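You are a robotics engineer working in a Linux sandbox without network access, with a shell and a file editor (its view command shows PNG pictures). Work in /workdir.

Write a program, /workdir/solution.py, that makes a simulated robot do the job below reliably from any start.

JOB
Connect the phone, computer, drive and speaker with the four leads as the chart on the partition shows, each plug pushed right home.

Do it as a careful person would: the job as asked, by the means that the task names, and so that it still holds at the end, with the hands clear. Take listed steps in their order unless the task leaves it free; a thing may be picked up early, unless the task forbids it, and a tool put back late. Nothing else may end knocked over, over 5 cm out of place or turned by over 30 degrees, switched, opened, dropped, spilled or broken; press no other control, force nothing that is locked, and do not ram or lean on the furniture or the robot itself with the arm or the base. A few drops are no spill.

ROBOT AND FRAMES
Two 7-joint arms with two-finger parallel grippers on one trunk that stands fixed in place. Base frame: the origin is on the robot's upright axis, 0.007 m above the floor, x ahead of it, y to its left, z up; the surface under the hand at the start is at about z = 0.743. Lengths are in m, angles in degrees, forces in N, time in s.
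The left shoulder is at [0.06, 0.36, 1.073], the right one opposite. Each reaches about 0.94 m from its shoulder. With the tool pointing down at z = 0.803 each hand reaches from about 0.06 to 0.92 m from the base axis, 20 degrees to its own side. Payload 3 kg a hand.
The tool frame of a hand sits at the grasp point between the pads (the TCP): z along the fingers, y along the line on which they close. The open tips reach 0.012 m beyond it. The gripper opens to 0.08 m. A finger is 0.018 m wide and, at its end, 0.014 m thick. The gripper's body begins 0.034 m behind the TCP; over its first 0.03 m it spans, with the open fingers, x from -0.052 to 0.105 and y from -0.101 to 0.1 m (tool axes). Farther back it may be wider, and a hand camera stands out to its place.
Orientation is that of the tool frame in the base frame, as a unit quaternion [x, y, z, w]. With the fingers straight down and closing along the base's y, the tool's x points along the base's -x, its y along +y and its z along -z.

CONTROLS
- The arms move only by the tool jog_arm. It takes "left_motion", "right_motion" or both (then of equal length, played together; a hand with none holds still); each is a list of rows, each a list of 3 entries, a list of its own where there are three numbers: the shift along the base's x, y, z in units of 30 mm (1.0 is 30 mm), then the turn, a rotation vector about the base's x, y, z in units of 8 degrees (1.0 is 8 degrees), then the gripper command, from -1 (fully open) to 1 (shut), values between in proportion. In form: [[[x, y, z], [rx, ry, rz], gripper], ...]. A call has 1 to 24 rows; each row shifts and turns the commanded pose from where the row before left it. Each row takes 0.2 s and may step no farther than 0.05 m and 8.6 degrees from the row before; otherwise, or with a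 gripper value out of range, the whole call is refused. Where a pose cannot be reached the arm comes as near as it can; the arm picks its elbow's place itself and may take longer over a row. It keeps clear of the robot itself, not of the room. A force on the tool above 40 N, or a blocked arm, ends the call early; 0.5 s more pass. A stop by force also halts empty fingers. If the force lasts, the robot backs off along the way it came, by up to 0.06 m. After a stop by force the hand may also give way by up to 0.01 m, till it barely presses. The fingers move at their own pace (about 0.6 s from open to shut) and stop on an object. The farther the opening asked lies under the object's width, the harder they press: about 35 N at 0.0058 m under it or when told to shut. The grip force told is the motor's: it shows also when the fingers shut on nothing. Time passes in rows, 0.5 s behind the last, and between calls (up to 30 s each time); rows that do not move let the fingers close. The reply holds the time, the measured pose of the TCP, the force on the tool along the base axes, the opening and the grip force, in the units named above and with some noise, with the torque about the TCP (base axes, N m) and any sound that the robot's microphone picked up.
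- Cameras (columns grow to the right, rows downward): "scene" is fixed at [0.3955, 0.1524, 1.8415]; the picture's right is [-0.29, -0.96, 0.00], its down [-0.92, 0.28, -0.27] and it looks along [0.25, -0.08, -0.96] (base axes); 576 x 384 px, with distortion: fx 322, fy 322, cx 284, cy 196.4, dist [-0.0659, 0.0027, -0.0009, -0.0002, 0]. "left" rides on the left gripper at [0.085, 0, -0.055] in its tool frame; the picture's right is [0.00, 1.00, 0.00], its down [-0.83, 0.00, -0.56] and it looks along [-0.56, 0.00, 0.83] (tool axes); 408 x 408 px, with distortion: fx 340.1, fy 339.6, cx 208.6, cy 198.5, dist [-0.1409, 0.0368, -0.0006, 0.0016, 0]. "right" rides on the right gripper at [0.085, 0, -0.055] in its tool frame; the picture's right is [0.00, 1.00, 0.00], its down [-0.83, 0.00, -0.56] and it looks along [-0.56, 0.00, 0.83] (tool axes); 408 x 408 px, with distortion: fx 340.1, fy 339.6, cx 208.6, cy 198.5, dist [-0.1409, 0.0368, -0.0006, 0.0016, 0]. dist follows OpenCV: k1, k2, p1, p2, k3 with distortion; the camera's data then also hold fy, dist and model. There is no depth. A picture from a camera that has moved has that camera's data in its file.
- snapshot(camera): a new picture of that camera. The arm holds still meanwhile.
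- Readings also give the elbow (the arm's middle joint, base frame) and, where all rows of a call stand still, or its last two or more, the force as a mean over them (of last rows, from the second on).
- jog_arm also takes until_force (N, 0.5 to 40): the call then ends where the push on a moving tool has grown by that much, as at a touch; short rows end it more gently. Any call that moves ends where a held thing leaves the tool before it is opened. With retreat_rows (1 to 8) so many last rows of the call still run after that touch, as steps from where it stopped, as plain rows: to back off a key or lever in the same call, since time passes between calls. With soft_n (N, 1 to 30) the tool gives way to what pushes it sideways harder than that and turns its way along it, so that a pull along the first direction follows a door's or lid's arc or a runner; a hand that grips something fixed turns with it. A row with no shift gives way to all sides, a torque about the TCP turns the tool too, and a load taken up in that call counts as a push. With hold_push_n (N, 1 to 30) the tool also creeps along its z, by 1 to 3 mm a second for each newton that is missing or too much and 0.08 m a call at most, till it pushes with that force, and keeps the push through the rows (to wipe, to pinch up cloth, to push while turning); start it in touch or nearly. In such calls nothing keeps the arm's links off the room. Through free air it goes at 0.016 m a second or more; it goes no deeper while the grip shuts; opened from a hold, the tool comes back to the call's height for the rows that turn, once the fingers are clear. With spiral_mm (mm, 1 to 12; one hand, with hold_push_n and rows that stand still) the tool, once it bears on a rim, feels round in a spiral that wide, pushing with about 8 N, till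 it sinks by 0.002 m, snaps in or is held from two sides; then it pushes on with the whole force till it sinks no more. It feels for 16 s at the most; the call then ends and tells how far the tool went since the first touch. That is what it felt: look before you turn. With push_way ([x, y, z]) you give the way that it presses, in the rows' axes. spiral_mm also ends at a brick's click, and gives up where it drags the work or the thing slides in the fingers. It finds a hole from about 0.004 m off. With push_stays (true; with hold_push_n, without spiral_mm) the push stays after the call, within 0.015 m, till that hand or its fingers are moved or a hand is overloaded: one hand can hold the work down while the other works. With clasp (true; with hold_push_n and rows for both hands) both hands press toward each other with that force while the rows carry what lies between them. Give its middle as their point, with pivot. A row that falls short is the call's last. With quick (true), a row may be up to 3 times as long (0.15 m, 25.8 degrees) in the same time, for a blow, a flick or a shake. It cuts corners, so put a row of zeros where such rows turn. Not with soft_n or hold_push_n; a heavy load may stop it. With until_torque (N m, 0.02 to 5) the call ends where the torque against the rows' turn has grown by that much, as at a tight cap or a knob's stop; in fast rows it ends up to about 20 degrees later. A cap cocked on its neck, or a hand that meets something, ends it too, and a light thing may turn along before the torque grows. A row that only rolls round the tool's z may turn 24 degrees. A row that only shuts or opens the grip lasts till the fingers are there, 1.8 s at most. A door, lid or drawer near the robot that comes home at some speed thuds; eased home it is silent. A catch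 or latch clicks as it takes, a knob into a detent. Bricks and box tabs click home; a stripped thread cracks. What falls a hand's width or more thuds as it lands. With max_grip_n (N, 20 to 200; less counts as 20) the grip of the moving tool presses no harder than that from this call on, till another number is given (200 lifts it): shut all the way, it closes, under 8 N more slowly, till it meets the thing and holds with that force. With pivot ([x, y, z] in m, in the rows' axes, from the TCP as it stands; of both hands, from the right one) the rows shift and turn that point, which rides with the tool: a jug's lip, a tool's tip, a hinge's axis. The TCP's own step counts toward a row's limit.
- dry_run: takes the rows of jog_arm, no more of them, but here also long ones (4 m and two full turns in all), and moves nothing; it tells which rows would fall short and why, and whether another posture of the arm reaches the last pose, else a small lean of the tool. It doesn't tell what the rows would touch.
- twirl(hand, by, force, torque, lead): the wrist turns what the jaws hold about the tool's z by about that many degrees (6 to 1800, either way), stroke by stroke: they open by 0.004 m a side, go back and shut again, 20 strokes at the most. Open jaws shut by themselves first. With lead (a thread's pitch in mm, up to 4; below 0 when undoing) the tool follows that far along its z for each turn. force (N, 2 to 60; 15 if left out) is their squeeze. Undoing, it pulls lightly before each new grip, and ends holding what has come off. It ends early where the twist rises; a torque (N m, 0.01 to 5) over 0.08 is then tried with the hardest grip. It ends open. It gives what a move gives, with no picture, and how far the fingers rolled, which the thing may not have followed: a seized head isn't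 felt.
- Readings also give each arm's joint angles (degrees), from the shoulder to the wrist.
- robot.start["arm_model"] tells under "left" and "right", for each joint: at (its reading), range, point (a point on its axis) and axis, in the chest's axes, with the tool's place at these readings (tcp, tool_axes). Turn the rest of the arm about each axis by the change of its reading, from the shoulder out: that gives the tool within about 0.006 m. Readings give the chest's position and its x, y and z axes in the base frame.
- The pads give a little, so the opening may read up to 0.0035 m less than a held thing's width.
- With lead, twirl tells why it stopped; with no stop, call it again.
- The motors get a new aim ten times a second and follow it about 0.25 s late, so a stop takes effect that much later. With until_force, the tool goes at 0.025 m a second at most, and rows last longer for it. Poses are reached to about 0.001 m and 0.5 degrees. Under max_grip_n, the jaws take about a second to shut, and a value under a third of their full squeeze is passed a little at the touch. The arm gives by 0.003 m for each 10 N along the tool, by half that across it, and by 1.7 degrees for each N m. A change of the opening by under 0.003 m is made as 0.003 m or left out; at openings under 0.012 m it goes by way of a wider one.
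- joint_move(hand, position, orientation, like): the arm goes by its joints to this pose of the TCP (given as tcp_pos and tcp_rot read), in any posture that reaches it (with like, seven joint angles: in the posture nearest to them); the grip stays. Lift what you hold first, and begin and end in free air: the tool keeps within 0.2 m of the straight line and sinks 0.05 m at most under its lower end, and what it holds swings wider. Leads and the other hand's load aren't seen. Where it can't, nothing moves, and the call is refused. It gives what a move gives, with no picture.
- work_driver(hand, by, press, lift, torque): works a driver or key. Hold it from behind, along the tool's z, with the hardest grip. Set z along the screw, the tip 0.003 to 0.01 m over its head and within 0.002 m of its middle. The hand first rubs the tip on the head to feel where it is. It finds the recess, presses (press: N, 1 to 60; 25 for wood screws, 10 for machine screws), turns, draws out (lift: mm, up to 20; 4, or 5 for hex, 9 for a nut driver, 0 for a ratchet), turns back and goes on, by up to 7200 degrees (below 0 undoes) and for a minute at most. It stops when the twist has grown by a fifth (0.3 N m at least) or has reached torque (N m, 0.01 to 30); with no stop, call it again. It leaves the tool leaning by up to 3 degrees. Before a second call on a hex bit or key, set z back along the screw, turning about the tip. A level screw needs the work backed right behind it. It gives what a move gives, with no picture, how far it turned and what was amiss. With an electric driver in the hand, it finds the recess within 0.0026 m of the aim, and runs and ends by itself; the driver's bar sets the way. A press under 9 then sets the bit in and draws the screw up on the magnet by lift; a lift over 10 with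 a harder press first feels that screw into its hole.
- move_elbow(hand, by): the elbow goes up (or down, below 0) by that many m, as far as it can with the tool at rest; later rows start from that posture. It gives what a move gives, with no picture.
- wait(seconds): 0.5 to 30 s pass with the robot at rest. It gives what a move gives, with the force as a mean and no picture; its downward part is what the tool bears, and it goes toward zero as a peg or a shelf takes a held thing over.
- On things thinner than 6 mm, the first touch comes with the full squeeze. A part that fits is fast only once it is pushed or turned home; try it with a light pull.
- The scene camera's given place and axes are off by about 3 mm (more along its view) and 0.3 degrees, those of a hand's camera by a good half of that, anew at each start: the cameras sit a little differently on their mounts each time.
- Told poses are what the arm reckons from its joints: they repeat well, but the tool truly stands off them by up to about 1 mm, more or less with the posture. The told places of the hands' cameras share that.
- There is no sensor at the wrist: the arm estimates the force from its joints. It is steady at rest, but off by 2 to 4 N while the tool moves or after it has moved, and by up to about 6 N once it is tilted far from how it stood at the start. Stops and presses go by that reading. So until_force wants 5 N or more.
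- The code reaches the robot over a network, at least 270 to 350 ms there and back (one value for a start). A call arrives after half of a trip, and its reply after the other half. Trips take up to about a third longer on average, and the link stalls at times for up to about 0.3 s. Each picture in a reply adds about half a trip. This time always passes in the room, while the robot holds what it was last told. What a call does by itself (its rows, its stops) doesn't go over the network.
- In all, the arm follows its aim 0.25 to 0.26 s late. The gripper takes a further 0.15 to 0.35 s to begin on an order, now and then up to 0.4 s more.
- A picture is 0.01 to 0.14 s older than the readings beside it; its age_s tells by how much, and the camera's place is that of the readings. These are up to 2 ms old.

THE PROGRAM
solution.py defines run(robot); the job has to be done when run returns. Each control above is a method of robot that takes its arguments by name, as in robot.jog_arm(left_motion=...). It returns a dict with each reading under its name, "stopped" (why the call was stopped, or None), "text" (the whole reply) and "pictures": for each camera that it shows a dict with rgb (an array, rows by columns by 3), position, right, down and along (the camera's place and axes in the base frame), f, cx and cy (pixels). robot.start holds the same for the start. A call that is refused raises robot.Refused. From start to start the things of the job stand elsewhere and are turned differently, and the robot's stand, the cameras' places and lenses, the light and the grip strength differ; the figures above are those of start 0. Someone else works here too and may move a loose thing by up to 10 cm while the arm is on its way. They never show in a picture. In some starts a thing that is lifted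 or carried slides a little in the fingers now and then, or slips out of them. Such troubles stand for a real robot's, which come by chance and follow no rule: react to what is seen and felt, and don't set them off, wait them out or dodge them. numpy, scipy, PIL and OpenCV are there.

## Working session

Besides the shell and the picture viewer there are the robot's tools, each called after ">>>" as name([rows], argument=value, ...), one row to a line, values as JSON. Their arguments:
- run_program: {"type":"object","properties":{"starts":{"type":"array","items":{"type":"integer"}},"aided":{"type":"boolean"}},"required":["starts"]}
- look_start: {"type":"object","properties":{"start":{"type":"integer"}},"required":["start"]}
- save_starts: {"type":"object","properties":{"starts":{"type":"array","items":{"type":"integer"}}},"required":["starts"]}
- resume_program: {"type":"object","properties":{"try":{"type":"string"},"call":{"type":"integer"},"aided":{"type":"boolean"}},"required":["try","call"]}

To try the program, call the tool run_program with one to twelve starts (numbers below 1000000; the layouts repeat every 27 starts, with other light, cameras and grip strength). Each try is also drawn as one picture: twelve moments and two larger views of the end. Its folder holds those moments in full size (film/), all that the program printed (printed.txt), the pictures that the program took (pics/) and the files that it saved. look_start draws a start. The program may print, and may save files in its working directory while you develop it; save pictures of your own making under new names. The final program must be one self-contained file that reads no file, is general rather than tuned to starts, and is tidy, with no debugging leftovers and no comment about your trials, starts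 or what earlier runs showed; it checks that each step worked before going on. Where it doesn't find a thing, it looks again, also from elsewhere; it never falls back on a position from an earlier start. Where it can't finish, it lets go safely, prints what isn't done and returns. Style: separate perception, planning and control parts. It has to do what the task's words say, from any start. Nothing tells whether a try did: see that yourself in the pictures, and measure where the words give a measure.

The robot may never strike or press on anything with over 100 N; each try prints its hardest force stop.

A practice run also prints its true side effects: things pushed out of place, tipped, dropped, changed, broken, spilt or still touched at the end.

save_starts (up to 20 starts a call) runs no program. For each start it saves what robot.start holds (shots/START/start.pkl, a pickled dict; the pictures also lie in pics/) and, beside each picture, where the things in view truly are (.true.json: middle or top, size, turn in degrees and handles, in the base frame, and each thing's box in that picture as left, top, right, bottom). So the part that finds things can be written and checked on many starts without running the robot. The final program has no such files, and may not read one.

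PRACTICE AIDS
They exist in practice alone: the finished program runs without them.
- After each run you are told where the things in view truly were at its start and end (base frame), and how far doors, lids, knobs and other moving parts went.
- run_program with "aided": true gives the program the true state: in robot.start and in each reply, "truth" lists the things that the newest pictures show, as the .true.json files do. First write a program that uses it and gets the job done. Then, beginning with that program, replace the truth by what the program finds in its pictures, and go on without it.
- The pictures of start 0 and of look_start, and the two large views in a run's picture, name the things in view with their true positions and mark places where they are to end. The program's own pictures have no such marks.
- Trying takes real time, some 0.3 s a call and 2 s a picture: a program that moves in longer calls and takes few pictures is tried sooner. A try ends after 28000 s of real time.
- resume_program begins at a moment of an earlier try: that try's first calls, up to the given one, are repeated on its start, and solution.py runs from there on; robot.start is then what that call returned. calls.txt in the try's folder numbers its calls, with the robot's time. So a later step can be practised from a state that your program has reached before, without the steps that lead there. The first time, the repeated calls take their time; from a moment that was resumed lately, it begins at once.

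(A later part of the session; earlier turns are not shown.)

```bash
cd /workdir && cat src/d1_rod.py src/d2_plan.py
```

```text
# ======================================================================================
# Planning
# ======================================================================================

# ---- how a lead moves ----------------------------------------------------------------

LINKS = 16
STIFFNESS = 1.8e-3      # a cable's bending stiffness over its friction on the desk, in m^3
SET = 0.45              # the share of its present bends that a cable keeps when it is free
PLUG_DRAG = 0.12        # a plug drags like so many m of cable
LIFTED = 4              # so many links are off the desk beside a hand or a socket


def forecast(lead, link, motions, steps=10):
    """The lines in which a lead will lie once that link of it is moved by (x, y, yaw) and let go.

    The lead is taken for a springy chain that drags on the desk.  A motion's fourth entry tells
    whether the link then stays where it is, as in a socket.
    """
    nodes = resample(lead.line[:, :2], LINKS + 1)
    lengths, angles = norm(np.diff(nodes, axis=0)), np.unwrap(np.radians(heading_of(np.diff(nodes, axis=0))))
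    first = np.r_[nodes[0], angles]
    bend = np.diff(np.eye(LINKS + 2)[2:], axis=0)
    spring = bend.T @ bend * STIFFNESS / lengths.mean()
    before = np.tri(LINKS + 1, LINKS, -1)
    index = np.arange(LINKS + 1)
    friction = lengths.mean() + PLUG_DRAG * (index % LINKS == 0)
    gripped, fixed = np.abs(index - link - 0.5) < 1, np.zeros(LINKS + 1, bool)
    for plug, end in zip(lead.plugs, (0, LINKS)):
        if plug.socket:
            fixed |= np.abs(index - end) < 2
            friction[np.abs(index - end) <= LIFTED] = 0.001
    lifted = np.where(np.abs(index - link - 0.5) < LIFTED, 0.001, friction)

    def places(state):
        links = lengths[:, None] * direction(np.degrees(state[:, 2:]))
        return state[:, None, :2] + before @ links, links

    def settle(state, anchors, held, drag, rounds):
        for done in range(rounds):
            points, links = places(state)
            slide = norm(points - anchors) + (0.001 if done else 0.02)
            weights = np.repeat(np.where(held, 3000.0, drag / slide)[..., None], 2, -1)
            pull = weights * (anchors - points)
            pull[..., 0] -= 200 * np.maximum(points[..., 0] + 0.012, 0)
            weights[..., 0] += 200 * (points[..., 0] > -0.012)
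            swing = (links[..., ::-1] * [-1, 1]).transpose(0, 2, 1)[:, None] * before[:, None]
            slope = np.concatenate([np.broadcast_to(np.eye(2), (*swing.shape[:3], 2)), swing], -1)
            slope = slope.reshape(len(state), -1, LINKS + 2).transpose(0, 2, 1)
            curvature = (slope * weights.reshape(len(state), 1, -1)) @ slope.transpose(0, 2, 1) + spring
            push = slope @ pull.reshape(len(state), -1, 1) - ((state - SET * first) @ spring)[..., None]
            change = np.linalg.solve(curvature + 0.005 * np.eye(LINKS + 2), push)[..., 0]
            state = state + change / np.maximum(np.abs(change).max(1, keepdims=True) / 0.4, 1)
        return state

    state = np.tile(first, (len(motions), 1))
    for part in np.linspace(0, 1, steps + 1)[1:]:
        anchors = places(state)[0]
        middle = nodes[gripped].mean(0) + part * motions[:, :2]
        half = lengths[link] / 2 * direction(np.degrees(angles[link]) + part * motions[:, 2])
        anchors[:, link], anchors[:, link + 1] = middle - half, middle + half
        state = settle(state, anchors, gripped | fixed, lifted, 4)
    stays = motions[:, 3:] > 0
    state = settle(state, places(state)[0], gripped & stays | fixed, np.where(stays, lifted, friction), 10)
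    spread = np.array([np.interp(np.linspace(0, LINKS, LINE_POINTS), index, unit) for unit in np.eye(LINKS + 1)])
    return np.dstack([spread.T @ places(state)[0], np.tile(lead.line[:, 2], (len(state), 1))])


# ---- where a hand fits and reaches ---------------------------------------------------

LEAN = 10               # of the hand against a plug that it is to put in
STAND_OFF = 0.028       # of a plug's nose from its socket while the camera looks at both
STRIDE = (LINE_POINTS - 1) // LINKS


def hand_outline(opening):
    """Points on the lower side of a hand, in the tool frame."""
    fingers = [(x, side * (opening / 2 + y), z) for x in (-FINGER_HALF_WIDTH, FINGER_HALF_WIDTH) for side in (-1, 1)
               for y, z in ((FINGER_THICKNESS, TIP), (0.027, -0.035))]
    body = [(x, y, z) for x, z in ((-0.026, -0.065), (-0.019, -0.0365), (0.019, -0.0365), (0.026, -0.065))
            for y in np.linspace(-0.102, 0.102, 19 if z > -0.05 else 7)]
    extras = [(x, y, z) for x, z in ((-0.052, -0.05), (0.07, -0.036), (0.108, -0.036)) for y in (-0.025, 0, 0.025)]
    return np.array(fingers + body + extras)


def box_distance(points, boxes):
    """How far each set of points keeps from the boxes."""
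    x, y, z = np.moveaxis(points, -1, 0).astype(np.float32)
    distance = np.ones(len(points))
    for x0, x1, y0, y1, top in boxes.tolist():
        distance = np.minimum(distance, np.max([x0 - x, x - x1, y0 - y, y - y1, z - top], 0).min(1))
    return distance


def clearance(poses, opening, boxes):
    """How far the hand keeps from the boxes at each pose."""
    points = poses[:, :3, None] + tool_axes(poses[:, 3:]) @ hand_outline(opening).T
    return box_distance(points.transpose(0, 2, 1), boxes)


def finger_room(poses, opening, balls):
    """How far the fingers, and the gap between them, keep from balls given as (x, y, z, radius)."""
    x, y, z = np.moveaxis((balls[..., :3] - poses[:, None, :3]) @ tool_axes(poses[:, 3:]), -1, 0)
    outside = np.abs(y) - opening / 2 - FINGER_THICKNESS - 0.45 * np.maximum(-0.005 - z, 0)
    return (np.maximum(np.abs(x) - FINGER_HALF_WIDTH, outside) - balls[..., 3]).min(1, initial=1)


def lead_balls(lines, kind):
    """Balls that fill a lead, from the tip of one nose to the other, for each of its lines."""
    ahead = np.arange(1, 7)[:, None] * (BODY / 2 + kind.nose - 0.004) / 6
    ends = [(lines[:, end, None], lines[:, end, None] - lines[:, inner, None]) for end, inner in ((0, 4), (-1, -5))]
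    first, last = (place + ahead * way / norm(way)[..., None] for place, way in ends)
    radii = np.r_[[kind.width / 2] * 9, [kind.cable / 2] * (LINE_POINTS - 6), [kind.width / 2] * 9]
    return np.dstack([np.hstack([first[:, ::-1], lines, last]), np.tile(radii, (len(lines), 1))])


def strain(side, shoulder, poses):
    """Above 0 for poses that overstretch that arm, or turn its wrist too far."""
    along = tool_axes(poses[:, 3:])[:, :, 2]
    flange = poses[:, :3] - 0.207 * along - shoulder
    outward = flange - along * (flange * along).sum(1, keepdims=True)
    reach = norm(flange - 0.088 * outward / norm(outward)[:, None])
    twist = SIDES[side] * (poses[:, 3] - heading_of(flange))
    return np.max([(reach - 0.706) / 0.1, (0.25 - reach) / 0.1, (twist - 112) / 60, (-twist - 150) / 60], 0)


def standing(tips, angles, opening):
    """Poses at which the middle of the finger tips is over these places, and their lowest corner on the desk."""
    roll, lean = np.sin(np.radians(np.abs(angles[:, 1:]))).T
    tips = np.c_[tips, (opening / 2 + FINGER_THICKNESS) * roll + FINGER_HALF_WIDTH * lean]
    return np.c_[tips - TIP * tool_axes(angles)[:, :, 2], angles]


def hand_at_mouth(socket, hold):
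    """The pose of a hand that holds a plug so, with the plug's nose at the socket's mouth."""
    return carried(ORIGIN, hold, np.array([-socket.kind.nose - BODY / 2, socket.y, SOCKET_HEIGHT, 0, 0, 0]))


# ---- what to do next -----------------------------------------------------------------

@dataclass
class Grasp:
    side: str
    pose: np.ndarray
    opening: float
    risk: float


@dataclass
class Step:
    """Take a lead by one of its links, and put that plug into a socket or lay the lead down elsewhere."""
    colour: str
    link: int
    plug: Plug              # None for a hold on the cable
    grasp: Grasp
    target: np.ndarray
    socket: Socket
    cost: float
    outcome: np.ndarray


class Planner:
    """Chooses the step after which the least work is left; costs count in steps."""

    def __init__(self, leads, wiring, cartridges, shoulders, history):
        self.leads, self.wiring, self.cartridges = leads, wiring, cartridges
        self.shoulders, self.history = shoulders, history
        seated = [plug.socket for lead in leads.values() for plug in lead.plugs if plug.socket]
        self.boxes = np.vstack([FIXTURES, cartridges, *([-BODY - BOOT, 0, s.y - 0.009, s.y + 0.009, 0.034] for s in seated)])
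        self.balls = {colour: lead_balls(lead.line[None], wiring[colour][0].kind) for colour, lead in leads.items()}
        self.sockets = {}
        for colour, lead in leads.items():
            first, second = lead.plugs
            left, right = wiring[colour]
            swapped = first.socket is right or second.socket is left or (
                not first.socket and not second.socket and first.pose[1] < second.pose[1])
            self.sockets[colour] = (right, left) if swapped else (left, right)

    def balls_besides(self, colour):
        return np.hstack([balls if other != colour else balls[:, :0] for other, balls in self.balls.items()])

    def swing(self, colour, socket, heading):
        """A plug's heading, counted so that turning it to 0 leaves the lead in an open loop."""
        outward = 90 if socket is self.wiring[colour][0] else -90
        return outward + wrap(heading - outward)

    def approach(self, socket):
        x = -BODY / 2 - socket.kind.nose - STAND_OFF - 0.003
        return np.array([x, socket.y, SOCKET_HEIGHT + 0.008, 0, 0, LEAN])

    def sides_for(self, socket):
        home = moved(self.approach(socket), (STAND_OFF + socket.kind.nose + 0.004, 0, 0))
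        strains = {side: strain(side, self.shoulders[side], home[None])[0] for side in SIDES}
        return [side for side in SIDES if strains[side] <= max(min(strains.values()), -0.05)]

    def setbacks_near(self, colour, places):
        return sum((norm(places[..., :2] - step.grasp.pose[:2]) < 0.02) * 1.0
                   for step, worked in self.history if step.colour == colour and not worked)

    def shifts_near(self, colour, places):
        return sum((norm(places[..., :2] - step.target[:2]) < 0.04) * 1.0
                   for step, _ in self.history if step.colour == colour and not step.socket)

    def grasps(self, colour, link, yaw=None):
        """The best grasps of a lead's link, for each hand and way round; with yaw, those fit to plug it in."""
        lead, kind = self.leads[colour], self.wiring[colour][0].kind
        plug = {0: lead.plugs[0], LINKS - 1: lead.plugs[1]}.get(link)
        index = link * STRIDE + STRIDE // 2
        own = self.balls[colour][:, np.abs(np.arange(-6, LINE_POINTS + 6) - index) > 11]
        balls = np.hstack([own, self.balls_besides(colour)])
        if plug is None:
            place, heading = lead.line[index], heading_of(lead.line[index + 2] - lead.line[index - 2])
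            width, highest = kind.cable, 0.0027
            choices = product((0,), (-20, 0, 20, 160, 180, 200), (0, -4, 4, -7, 7), (0, -12, 12))
        else:
            place, heading = plug.pose[:3], plug.pose[3]
            width, highest = kind.width, 0.004 if kind.round else 0.52 * kind.height
            rolls = (0, -4, 4, -7, 7, -10, 10, -12, 12, -14, 14)
            choices = (product((-0.001, -0.010, 0.009), (0, 180), rolls, (0, -15, 15)) if yaw is None
                       else product((-0.001, -0.005, 0.002), (0,), rolls, (LEAN, LEAN - 4)))
        choices = np.array(list(choices), float)
        best = {}
        for gap in (0.012, 0.006):
            poses = standing(place[:2] + choices[:, :1] * direction(heading), choices[:, 1:] + [heading, 0, 0], width + gap)
            room, clear = finger_room(poses, width + gap, balls), clearance(poses, width + gap, self.boxes)
            raised = ((width + gap) / 2 + FINGER_THICKNESS) * np.sin(np.radians(np.abs(poses[:, 4])))
            risks = (0.35 * ramp(room, 0.007, 0) + 2.5 * ramp(room, 0, -0.012) + 0.3 * ramp(clear, 0.007, 0.001)
                     + 0.3 * (raised / highest) ** 2 + 0.1 * (gap < 0.01) + 12 * np.abs(choices[:, 0] - choices[0, 0])
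                     + 0.2 * np.abs(np.sin(np.radians(choices[:, 1]))) + 0.08 * (choices[:, 3] != choices[0, 3])
                     + 0.8 * self.setbacks_near(colour, place) + 1.5 * ramp(place[2], 0.008, 0.025))
            for side, shoulder in self.shoulders.items():
                poses[:, 3] = wrist_yaw(side, shoulder, place, poses[:, 3]) if yaw is None else yaw
                strains = strain(side, shoulder, poses)
                own_risks = risks + 0.15 * ramp(strains, -0.4, 0)
                for i in np.flatnonzero((clear > 0.001) & (raised <= highest) & (strains < 0)):
                    way = (side, choices[i, 1] > 90)
                    if way not in best or own_risks[i] < best[way].risk:
                        best[way] = Grasp(side, poses[i].copy(), width + gap, own_risks[i])
        return list(best.values())

    def trouble(self, colour, socket, lines, balls):
        """The extra work before the plug at the start of these lines can go to its socket."""
        places, yaws = lines[:, 0, :2], self.swing(colour, socket, heading_of(lines[:, 0] - lines[:, 4]))
        opening = socket.kind.width + 0.008
        level, rolled = (standing(places, np.c_[yaws, roll * np.sin(np.radians(yaws)), np.full(len(yaws), LEAN)], opening)
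                         for roll in (0, -8))
        clear = np.maximum(clearance(level, opening, self.boxes), clearance(rolled, opening, self.boxes))
        strains = np.min([strain(side, self.shoulders[side], level) for side in self.sides_for(socket)], 0)
        room = 1
        for other in balls:
            room = np.minimum(room, finger_room(level, opening, other))
        total = (ramp(clear, 0.006, 0.001) + 0.6 * ramp(clear, 0.02, -0.04)
                 + ramp(strains, -0.2, 0) + 0.6 * ramp(strains, 0, 1.5)
                 + 0.7 * ramp(room, 0.004, -0.004) + 0.4 * ramp(room, 0.02, -0.015)
                 + 0.7 * self.setbacks_near(colour, places))
        return 1.4 * np.minimum(total, 0.6 + 0.4 * total)

    def hooks(self, places, socket, lines):
        """Whether the way from these places to a socket leads over those lines."""
        ways = np.stack(np.broadcast_arrays(places[..., :3], self.approach(socket)[:3]), -2)
        return crossings(ways, lines[..., ::STRIDE, :]).any((-1, -2))

    def work_left(self, moving, outcomes, plugged):
        """The work left with the moving lead in each of those lines, and that plug of it home."""
        lines = {colour: outcomes if colour == moving else lead.line[None] for colour, lead in self.leads.items()}
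        balls = {**self.balls, moving: lead_balls(outcomes, self.wiring[moving][0].kind)}
        loose = {colour: [end for end, plug in enumerate(lead.plugs) if not plug.socket and plug is not plugged]
                 for colour, lead in self.leads.items()}
        work = np.zeros(len(outcomes))
        for colour, lead in self.leads.items():
            others = [other for other in lines if other != colour]
            for end in loose[colour]:
                own = lines[colour][:, ::-1] if end else lines[colour]
                work += 1 + self.trouble(colour, self.sockets[colour][end], own, [balls[other] for other in others])
            for other in others if loose[colour] else ():
                count = crossings(lines[colour][:, ::STRIDE], lines[other][:, ::STRIDE]).sum((1, 2))
                under = count > (0 if other in lead.under else np.inf if other != moving
                                 else int(colour in self.leads[moving].under))
                work += under * (0.7 - 0.25 * len(loose[other]))
                for end in loose[colour]:
                    hooked = self.hooks(lines[colour][:, -end], self.sockets[colour][end], lines[other])
                    work += under * hooked * (0.9 - 0.35 * len(loose[other]))
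        return work

    def upset(self, colour, link, motions, outcomes):
        """The risk that moving a lead so drags others along, strains it or takes it off the desk."""
        lead = self.leads[colour]
        ways = np.stack(np.broadcast_arrays(lead.line[::2 * STRIDE], outcomes[:, ::2 * STRIDE]), -2)
        x, y = outcomes[..., 0], outcomes[..., 1]
        risk = (3 * ramp(y.max(1), max(DESK[3] - 0.07, lead.line[:, 1].max()), DESK[3] + 0.03)
                + 3 * ramp(x.min(1), DESK[0] + 0.07, DESK[0] - 0.03) + 3 * ramp(y.min(1), DESK[2] + 0.1, DESK[2]))
        risk += 0.8 * ramp(box_distance(outcomes, self.cartridges), 0.02, 0)
        for other, lying in self.leads.items():
            if other != colour and not all(plug.socket for plug in lying.plugs):
                risk += 0.3 * (other in lead.under) + 0.6 * crossings(ways, lying.line[::STRIDE]).any((2, 3)).mean(1)
        for plug, line, links in zip(lead.plugs, (lead.line, lead.line[::-1]), (link, LINKS - 1 - link)):
            if plug.socket:
                near, far = line[links * STRIDE, :2], line[(links + 1) * STRIDE, :2]
                held = (near + far) / 2 + motions[:, :2] - 0.03 * direction(heading_of(far - near) + motions[:, 2])
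                slack = (links + 0.5) * length_of(line) / LINKS - 0.07 - norm(held - plug.points([-0.04, 0, 0])[:2])
                risk += ramp(slack, 0.03, 0.01) + 100 * (slack < 0.005)
        return risk + 0.5 * norm(motions[:, :2]) + np.abs(motions[:, 2]) / 1500

    def connections(self, colour):
        lead = self.leads[colour]
        for plug, socket, link in zip(lead.plugs, self.sockets[colour], (0, LINKS - 1)):
            yaw = self.swing(colour, socket, plug.pose[3])
            grasps = [] if plug.socket else [g for g in self.grasps(colour, link, yaw) if g.side in self.sides_for(socket)]
            if grasps:
                grasp = min(grasps, key=lambda grasp: grasp.risk)
                way = Plug.seated(colour, socket).points([-0.012, 0, 0]) - plug.points([-0.012, 0, 0])
                motions = np.array([[*way[:2], -yaw, 1]])
                outcomes = forecast(lead, link, motions)
                cost = (1 + grasp.risk + self.upset(colour, link, motions, outcomes) + self.work_left(colour, outcomes, plug)
                        + 2 * sum(self.hooks(plug.pose, socket, self.leads[other].line) for other in lead.under))
                yield Step(colour, link, plug, grasp, self.approach(socket), socket, cost[0], outcomes[0])

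    def shifts(self, colour):
        lead = self.leads[colour]
        motions = np.array([(*far * direction(way), yaw, 0) for far in (0.04, 0.08, 0.14, 0.21, 0.29)
                            for way in range(0, 360, 30) for yaw in (0, -35, 35, -75, 75)])
        others = self.balls_besides(colour)
        weariness = 0.15 * sum(step.colour == colour and not step.socket for step, _ in self.history[-6:])
        work_now = self.work_left(colour, lead.line[None], None)
        for links, plug in (([0], lead.plugs[0]), ([2, 3, 4], None), ([5, 6, 7], None), ([8, 9, 10], None),
                            ([13, 12, 11], None), ([LINKS - 1], lead.plugs[1])):
            if plug and plug.socket:
                continue
            link, grasps = min(((link, self.grasps(colour, link)) for link in links),
                               key=lambda choice: round(min((grasp.risk for grasp in choice[1]), default=99), 1))
            if not grasps:
                continue
            middle = lead.line[link * STRIDE + STRIDE // 2]
            targets, risks = [], []
            for grasp in grasps:
                tip = grasp.pose[:3] + TIP * tool_axes(grasp.pose[3:])[:, 2] - middle
                tips = middle[:2] + motions[:, :2] + norm(tip[:2]) * direction(heading_of(tip) + motions[:, 2])
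                poses = standing(tips, grasp.pose[3:] * [1, 0, 1] + motions[:, 2:3] * [1, 0, 0], grasp.opening)
                fits = ((strain(grasp.side, self.shoulders[grasp.side], poses) < 0) & (tips[:, 0] < -0.04)
                        & (tips[:, 0] > DESK[0] + 0.04) & (tips[:, 1] < DESK[3] - 0.04)
                        & (clearance(poses, grasp.opening, self.boxes) > 0.004))
                crowded = 0.5 * ramp(finger_room(poses, grasp.opening, others), 0.008, 0)
                targets.append(poses)
                risks.append(np.where(fits, grasp.risk + crowded + 0.3 * self.shifts_near(colour, poses), np.inf))
            possible = np.flatnonzero(np.isfinite(np.min(risks, 0)))
            if len(possible):
                outcomes = forecast(lead, link, motions[possible])
                work = self.work_left(colour, outcomes, None)
                costs = (1 + weariness + 0.15 * (plug is None) + np.min(risks, 0)[possible] + work
                         + self.upset(colour, link, motions[possible], outcomes) + 3 * ramp(work_now - work, 0.5, 0.1))
                best = possible[np.argmin(costs)]
                choice = np.argmin(risks, 0)[best]
                yield Step(colour, link, plug, grasps[choice], targets[choice][best], None, costs.min(),
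                           outcomes[np.argmin(costs)])

    def next_step(self):
        steps = [step for colour, lead in self.leads.items() if not all(plug.socket for plug in lead.plugs)
                 for step in (*self.connections(colour), *self.shifts(colour))]
        return min(steps, key=lambda step: step.cost, default=None)

    def spare_place(self, colour, side, hand):
        """Where a hand that is in front of a socket can lay its plug down with room to take it again."""
        opening = self.wiring[colour][0].kind.width + 0.012
        offsets = np.array(list(product((-0.08, -0.11, -0.14, -0.17, -0.20, -0.23), (0, -0.02, 0.02, -0.04, 0.04))))
        poses = standing(offsets + [0, hand[1]], np.tile(hand[3:], (len(offsets), 1)), opening)
        room = np.minimum(finger_room(poses, opening, self.balls_besides(colour)), clearance(poses, opening, self.boxes))
        reach = max((norm(poses[:, :2] - plug.pose[:2]) for plug in self.leads[colour].plugs
                     if plug.socket and abs(plug.socket.y - hand[1]) > 0.02), default=0, key=np.max)
        return poses[np.argmin(ramp(room, 0.015, -0.015) + norm(offsets) + ramp(reach, 0.18, 0.22)
                               + ramp(strain(side, self.shoulders[side], poses), -0.1, 0))]

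    def carry_height(self, colour, start, end, opening):
        """The lowest height at which the TCP can go from one pose to another over the other things."""
        poses = np.linspace(start, end, 30)
        height = max(start[2], end[2]) + 0.012
        for other, balls in self.balls.items():
            if other != colour:
                near = norm(balls[0, :, None, :2] - poses[:, :2]).min(1) < 0.05
                height = max(height, balls[0, near, 2:].sum(1).max(initial=0) + TIP + 0.016)
        poses[:, 2] = height
        while clearance(poses, opening, self.boxes).min() < 0.005 and poses[0, 2] < 0.075:
            poses[:, 2] += 0.005
        return poses[0, 2]
```

```bash
cd /workdir && cat src/b_camera.py
```

```text
# ======================================================================================
# Perception
# ======================================================================================


class View:
    """A picture of a hand camera, with the camera's place in a given frame."""

    def __init__(self, picture, frame=Frame(), mount=(0, 0, 0), opening=FULL_OPENING):
        self.picture, self.mount, self.opening = picture, mount, opening
        self.rgb = np.asarray(picture["rgb"], np.float32)
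        self.grey = self.rgb.mean(2)
        left, _, right = np.linalg.svd([picture["right"], picture["down"], picture["along"]])
        self.axes = left @ right @ frame.axes
        self.tool_axes = self.axes.T @ CAMERA_AXES
        self.tcp = frame.from_base(picture["position"]) - self.tool_axes @ CAMERA_PLACE
        self.place = self.from_tool(CAMERA_PLACE + mount)

    def in_frame(self, frame):
        return View(self.picture, frame, self.mount, self.opening)

    def from_tool(self, points):
        return self.tcp + np.asarray(points) @ self.tool_axes.T

    def project(self, points):
        """Pixels of points; what is out of view lands outside the picture."""
        p = self.picture
        k1, k2, p1, p2, k3 = p.get("dist", [0] * 5)
        local = (np.asarray(points) - self.place) @ self.axes.T
        depth = np.maximum(local[..., 2], 0.01)
        x, y = local[..., 0] / depth, local[..., 1] / depth
        r2 = np.minimum(x * x + y * y, 1.2)
        gain = 1 + r2 * (k1 + r2 * (k2 + r2 * k3)) + 2 * p1 * y + 2 * p2 * x
        return np.stack([(x * gain + p2 * r2) * p["f"] + p["cx"],
                         (y * gain + p1 * r2) * p.get("fy", p["f"]) + p["cy"]], -1)

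    def rays(self, pixels):
        p = self.picture
        matrix = np.array([[p["f"], 0, p["cx"]], [0, p.get("fy", p["f"]), p["cy"]], [0, 0, 1.0]])
        flat = cv2.undistortPoints(np.asarray(pixels, float).reshape(-1, 1, 2), matrix,
                                   np.asarray(p.get("dist", [0] * 5), float))[:, 0]
        rays = np.c_[flat, np.ones(len(flat))] @ self.axes
        return rays / norm(rays)[:, None]

    def at_height(self, pixels, z):
        rays = self.rays(pixels)
        return self.place + rays * ((z - self.place[2]) / np.minimum(rays[:, 2], -0.05))[:, None]

    def sample(self, image, points):
        """The image's values at a grid of points, 0 where they are out of view."""
        pixels = self.project(points).astype(np.float32)
        return cv2.remap(np.asarray(image, np.float32), pixels[..., 0], pixels[..., 1], cv2.INTER_LINEAR)

    def covered_by(self, solids):
        """The pixels that convex solids, each given by its corners, cover."""
        mask = np.zeros(self.grey.shape, np.uint8)
        for corners in solids:
            cv2.fillConvexPoly(mask, cv2.convexHull(np.round(self.project(corners)).astype(np.int32)), 1)
        return mask > 0

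    @cached_property
    def fingers(self):
        half = self.opening / 2 + 0.0012
        solids = []
        for side in (-1, 1):
            pad = product((-0.0095, 0.0095), side * (half + np.array([0, 0.014])), (-0.008, 0.0095))
            shank = [(x, side * (half + y), z) for x in (-0.011, 0.011)
                     for y, z in ((0.005, -0.006), (0.015, -0.004), (0.012, -0.035), (0.030, -0.035))]
            solids += [self.from_tool(list(pad)), self.from_tool(shank)]
        return self.covered_by(solids)

    @cached_property
    def colours(self):
        """Hue, chroma and saturation of each pixel, with the desk taken for white."""
        rgb = cv2.GaussianBlur(self.rgb, (0, 0), 0.7)
        near = rgb[:2 * len(rgb) // 3].reshape(-1, 3)
        rgb = rgb / np.median(near[near.sum(1) >= np.median(near.sum(1))], 0)
        a, b = rgb[..., 0] - (rgb[..., 1] + rgb[..., 2]) / 2, (rgb[..., 1] - rgb[..., 2]) * 0.866
        chroma = np.hypot(a, b)
        return np.degrees(np.arctan2(b, a)), chroma, chroma / np.maximum(rgb.max(2), 0.08)

    def strength(self, colour):
        """How strongly each pixel shows that colour."""
        hue, chroma, _ = self.colours
        return chroma * (np.abs(wrap(hue - HUES[colour])) < 30)

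    @cached_property
    def shares(self):
        """For each lead's colour, how much of each pixel it fills."""
        hue, chroma, saturation = self.colours
        near = np.ones((5, 5), np.uint8)
        shares = {}
        for colour, own_hue in HUES.items():
            strength = self.strength(colour)
            purity = (strength > 0) * saturation / (0.45 if colour == "green" else 0.62)
            core = (np.abs(wrap(hue - own_hue)) < 22) & (purity > 0.55) & (chroma > 0.05)
            share = np.maximum(strength / (cv2.dilate(strength, near) + 1e-6), 2.5 * purity - 1.3)
            shares[colour] = np.clip(share, 0, 1) * cv2.dilate(core.astype(np.uint8), near)
        return shares

    def shown(self, colour, behind=()):
        """The pixels at which neither the fingers, another lead nor those solids could hide that colour."""
        others = sum(share for other, share in self.shares.items() if other != colour) > 0.4
        return ~(ndimage.binary_dilation(others) | self.fingers | self.covered_by(behind))


def plane_grid(origin, across, down, columns, rows):
    return (np.asarray(origin, float) + np.multiply.outer(rows, down)[:, None]
            + np.multiply.outer(columns, across)[None])


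# ---- the cameras' mounts -------------------------------------------------------------

def find_mount(picture, opening):
    """How far a hand camera sits off its told place, by the edges of the dark finger pads."""
    view = View(picture)
    image = np.log(cv2.GaussianBlur(view.grey, (0, 0), 1.0) + 60)
    steps = np.linspace(0, 1, 12)[:, None]
    back_edge = [0.0088, 0.0092, -0.0019] + steps * [0, 0, 0.010]
    top_edge = [0.0060, 0.0086, -0.0049] + steps * [-0.012, 0, 0]
    edges = np.r_[back_edge, top_edge] + [0, opening / 2, 0]
    light, dark = (np.r_[points, points * [1, -1, 1]] for points in (edges + [0, 6e-4, 0], edges - [0, 6e-4, 0]))

    def contrast(offsets):
        values = [ndimage.map_coordinates(image.T, np.moveaxis(view.project(view.from_tool(
            points - offsets[:, None])), -1, 0), order=1, mode="nearest") for points in (light, dark)]
        return (values[0] - values[1]).mean(1)

    grid = np.array(list(product(np.arange(-0.006, 0.0061, 0.0006), repeat=3)))
    start = grid[np.argmax(contrast(grid))]
    return minimize(lambda offset: -contrast(offset[None])[0], start, method="Nelder-Mead",
                    options={"initial_simplex": start + np.r_[np.zeros((1, 3)), 4e-4 * np.eye(3)],
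                             "xatol": 2e-5}).x


# ---- the sockets ---------------------------------------------------------------------

def socket_pattern(kind, across, up, blur):
    """A socket's light bezel as seen from the front, at offsets from its middle."""
    bezel = np.maximum(np.abs(across) - BEZEL[0], np.abs(up) - BEZEL[1])
    if kind.round:
        hole = np.hypot(across, up) - kind.hole[0]
    else:
        hole = np.maximum(np.abs(across) - kind.hole[0], np.abs(up) - kind.hole[1])
    return (0.5 + 0.5 * np.tanh(np.minimum(hole, -bezel) / blur)).astype(np.float32)


def socket_sightings(view, height):
    """(score, kind, ray) of all that looks like a socket facing the robot at about that height."""
    ys = view.place[1] + np.arange(-0.35, 0.35, 0.001)
    zs = height + np.arange(-0.035, 0.035, 0.001)
    across, up = np.meshgrid(np.arange(-14, 15) * 0.001, np.arange(-10, 11) * 0.001)
    found = []
    for x in view.place[0] + np.arange(0.08, 0.55, 0.015):
        grid = plane_grid((x, 0, 0), (0, 1, 0), (0, 0, 1), ys, zs)
        front = view.sample(view.grey + 1, grid)
        seen = ndimage.minimum_filter(front, across.shape)[10:-10, 14:-14] > 0
        for kind in (LAN, USB, JACK):
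            score = seen * cv2.matchTemplate(front, socket_pattern(kind, across, up, 0.0011), cv2.TM_CCOEFF_NORMED)
            for row, column in np.argwhere((score > 0.5) & (score == ndimage.maximum_filter(score, 9))):
                ray = grid[row + 10, column + 14] - view.place
                found.append((score[row, column], kind, ray / norm(ray)))
    kept = []
    for score, kind, ray in sorted(found, key=lambda sighting: -sighting[0]):
        if len(kept) < 40 and all(kind is not other[1] or norm(ray - other[2]) > 0.012 for other in kept):
            kept.append((score, kind, ray))
    return kept


def row_through(places, rays, ys, start):
    """The desk frame whose sockets lie nearest to the rays along which they were seen."""
    sockets = np.c_[np.zeros(len(ys)), ys, np.full(len(ys), SOCKET_HEIGHT)]

    def misses(x):
        return np.cross(Frame(x[:3], x[3]).to_base(sockets) - places, rays).ravel()

    x = least_squares(misses, np.r_[start.origin, start.yaw], loss="soft_l1", f_scale=0.0005,
                      x_scale=[1, 1, 1, 100], gtol=None).x
    return Frame(tuple(x[:3]), x[3])


def find_row(views, desk_height):
    """The desk frame from views in the base frame, or None if too few sockets agree on it."""
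    sightings = [(view.place, *s) for view in views for s in socket_sightings(view, desk_height + SOCKET_HEIGHT)]
    pairs = [(place, score, ray, socket.y) for place, score, kind, ray in sightings
             for socket in SOCKETS if socket.kind is kind]
    if not pairs:
        return None
    places, scores, rays, ys = map(np.array, zip(*pairs))
    best = (0, None, None)
    for z, yaw in product(desk_height + np.arange(-0.02, 0.021, 0.004), range(-20, 21)):
        points = places + rays * ((z + SOCKET_HEIGHT - places[:, 2]) / rays[:, 2])[:, None]
        origins = points[:, :2] - np.outer(ys, direction(yaw + 90))
        apart = norm(origins[:, None] - origins[None])
        votes = np.exp(-0.5 * (apart / 0.003) ** 2) @ (scores - 0.45)
        winner = np.argmax(votes)
        if votes[winner] > best[0]:
            best = (votes[winner], Frame((*origins[winner], z), yaw), apart[winner] < 0.007)
    _, frame, agree = best
    if len(set(ys[agree])) < 6:
        return None
    return row_through(places[agree], rays[agree], ys[agree], frame)


def locate_socket(view, socket, reach, hidden):
    """A socket's place on the row's front, within reach of where it is expected, and how well it matches."""
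    step, slack = 0.0003, int(reach / 0.0003)
    light_case = socket.name.startswith("network")
    half = np.round((np.array(BEZEL) + (-0.0008 if light_case else 0.0012)) / step).astype(int)
    expected = np.array([0, socket.y, SOCKET_HEIGHT])
    grid = plane_grid(expected, (0, step, 0), (0, 0, step), *(np.arange(-n - slack, n + slack + 1) for n in half))
    seen = (view.sample(~hidden, grid) > 0.99).astype(np.float32)
    front = view.sample(view.grey / 100, grid) * seen
    pattern = socket_pattern(socket.kind, *np.meshgrid(*(np.arange(-n, n + 1) * step for n in half)), 0.0006)

    def total(image, weights):
        return cv2.matchTemplate(image, weights, cv2.TM_CCORR)

    ones = np.ones_like(pattern)
    count = np.maximum(total(seen, ones), 1)
    sum_front, sum_pattern = total(front, ones), total(seen, pattern)
    spread = ((total(front ** 2, ones) - sum_front ** 2 / count)
              * (total(seen, pattern ** 2) - sum_pattern ** 2 / count))
    score = (total(front, pattern) - sum_front * sum_pattern / count) / np.sqrt(np.maximum(spread, 1.0))
    score[count < 0.2 * pattern.size] = 0
    row, column = np.unravel_index(np.argmax(score), score.shape)
    if min(row, column) == 0 or max(row, column) == 2 * slack:
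        return expected, 0.0

    def summit(before, peak, after):
        return 0.5 * (before - after) / (before - 2 * peak + after - 1e-9)

    offset = [0, column - slack + summit(*score[row, column - 1:column + 2]),
              row - slack + summit(*score[row - 1:row + 2, column])]
    return expected + step * np.array(offset), float(score[row, column])


def refine_row(views, frame):
    """The desk frame, made exact with close views of the sockets."""
    for reach in (0.007, 0.003):
        places, rays, ys = [], [], []
        for view in (view.in_frame(frame) for view in views):
            hidden = view.fingers
            for socket in SOCKETS:
                outline = plane_grid((0, socket.y, SOCKET_HEIGHT), (0, BEZEL[0], 0), (0, 0, BEZEL[1]), (-1, 1), (-1, 1))
                if view.sample(~hidden, outline).min() < 1:
                    continue
                point, score = locate_socket(view, socket, reach, hidden)
                if score > 0.6:
                    places.append(frame.to_base(view.place))
                    rays.append(frame.axes @ (point - view.place) / norm(point - view.place))
                    ys.append(socket.y)
        if len(set(ys)) < 6:
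            return None
        frame = row_through(np.array(places), np.array(rays), np.array(ys), frame)
    return frame


# ---- the chart -----------------------------------------------------------------------

def read_chart(view):
    """For each lead's colour, the two sockets that the chart joins with it; None if it can't be read."""
    grid = plane_grid((CHART_X, 0, 0), (0, -1, 0), (0, 0, -1), np.arange(-0.45, 0.45, 0.001), np.arange(-0.27, -0.02, 0.001))
    hue, chroma, saturation = view.colours
    clear = ~view.fingers
    strokes, tops = {}, []
    for colour, own_hue in HUES.items():
        ink = (np.abs(wrap(hue - own_hue)) < 25) & (saturation > 0.2) & (chroma > 0.1) & clear
        ink = ndimage.binary_closing(view.sample(ink, grid) > 0.4, np.ones((9, 1)))
        labels, _ = ndimage.label(ndimage.binary_opening(ndimage.binary_dilation(ink, np.ones((1, 3))), np.ones((22, 1))))
        upright = [(rows, columns) for rows, columns in ndimage.find_objects(labels) if columns.stop - columns.start < 16]
        upright.sort(key=lambda stroke: stroke[0].start - stroke[0].stop)
        if len(upright) < 2:
            return None
        strokes[colour] = sorted((columns.start + columns.stop - 1) / 2 for _, columns in upright[:2])
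        tops += [rows.start for rows, _ in upright[:2]]
    top, ends = int(np.median(tops)), np.concatenate(list(strokes.values()))
    band = view.sample(view.grey, grid)[max(top - 5, 0):top + 4]
    profile = ndimage.uniform_filter(band, (4, 6)).min(0)
    darkness = 1 - profile / np.maximum(ndimage.grey_closing(profile, 21), 1)
    marks, _ = find_peaks(darkness, distance=14)
    marks = marks[(marks > ends.min() - 33) & (marks < ends.max() + 20)]
    marks = np.sort(marks[np.argsort(-darkness[marks])[:len(SOCKETS)]])
    if len(marks) < len(SOCKETS):
        return None
    wiring = {}
    for colour, columns in strokes.items():
        misses = np.abs(marks[None] - np.array(columns)[:, None])
        wiring[colour] = [SOCKETS[index] for index in misses.argmin(1)]
        if misses.min(1).max() > 5 or wiring[colour][0].kind is not wiring[colour][1].kind:
            return None
    return wiring if len({socket for pair in wiring.values() for socket in pair}) == 2 * len(wiring) else None
```

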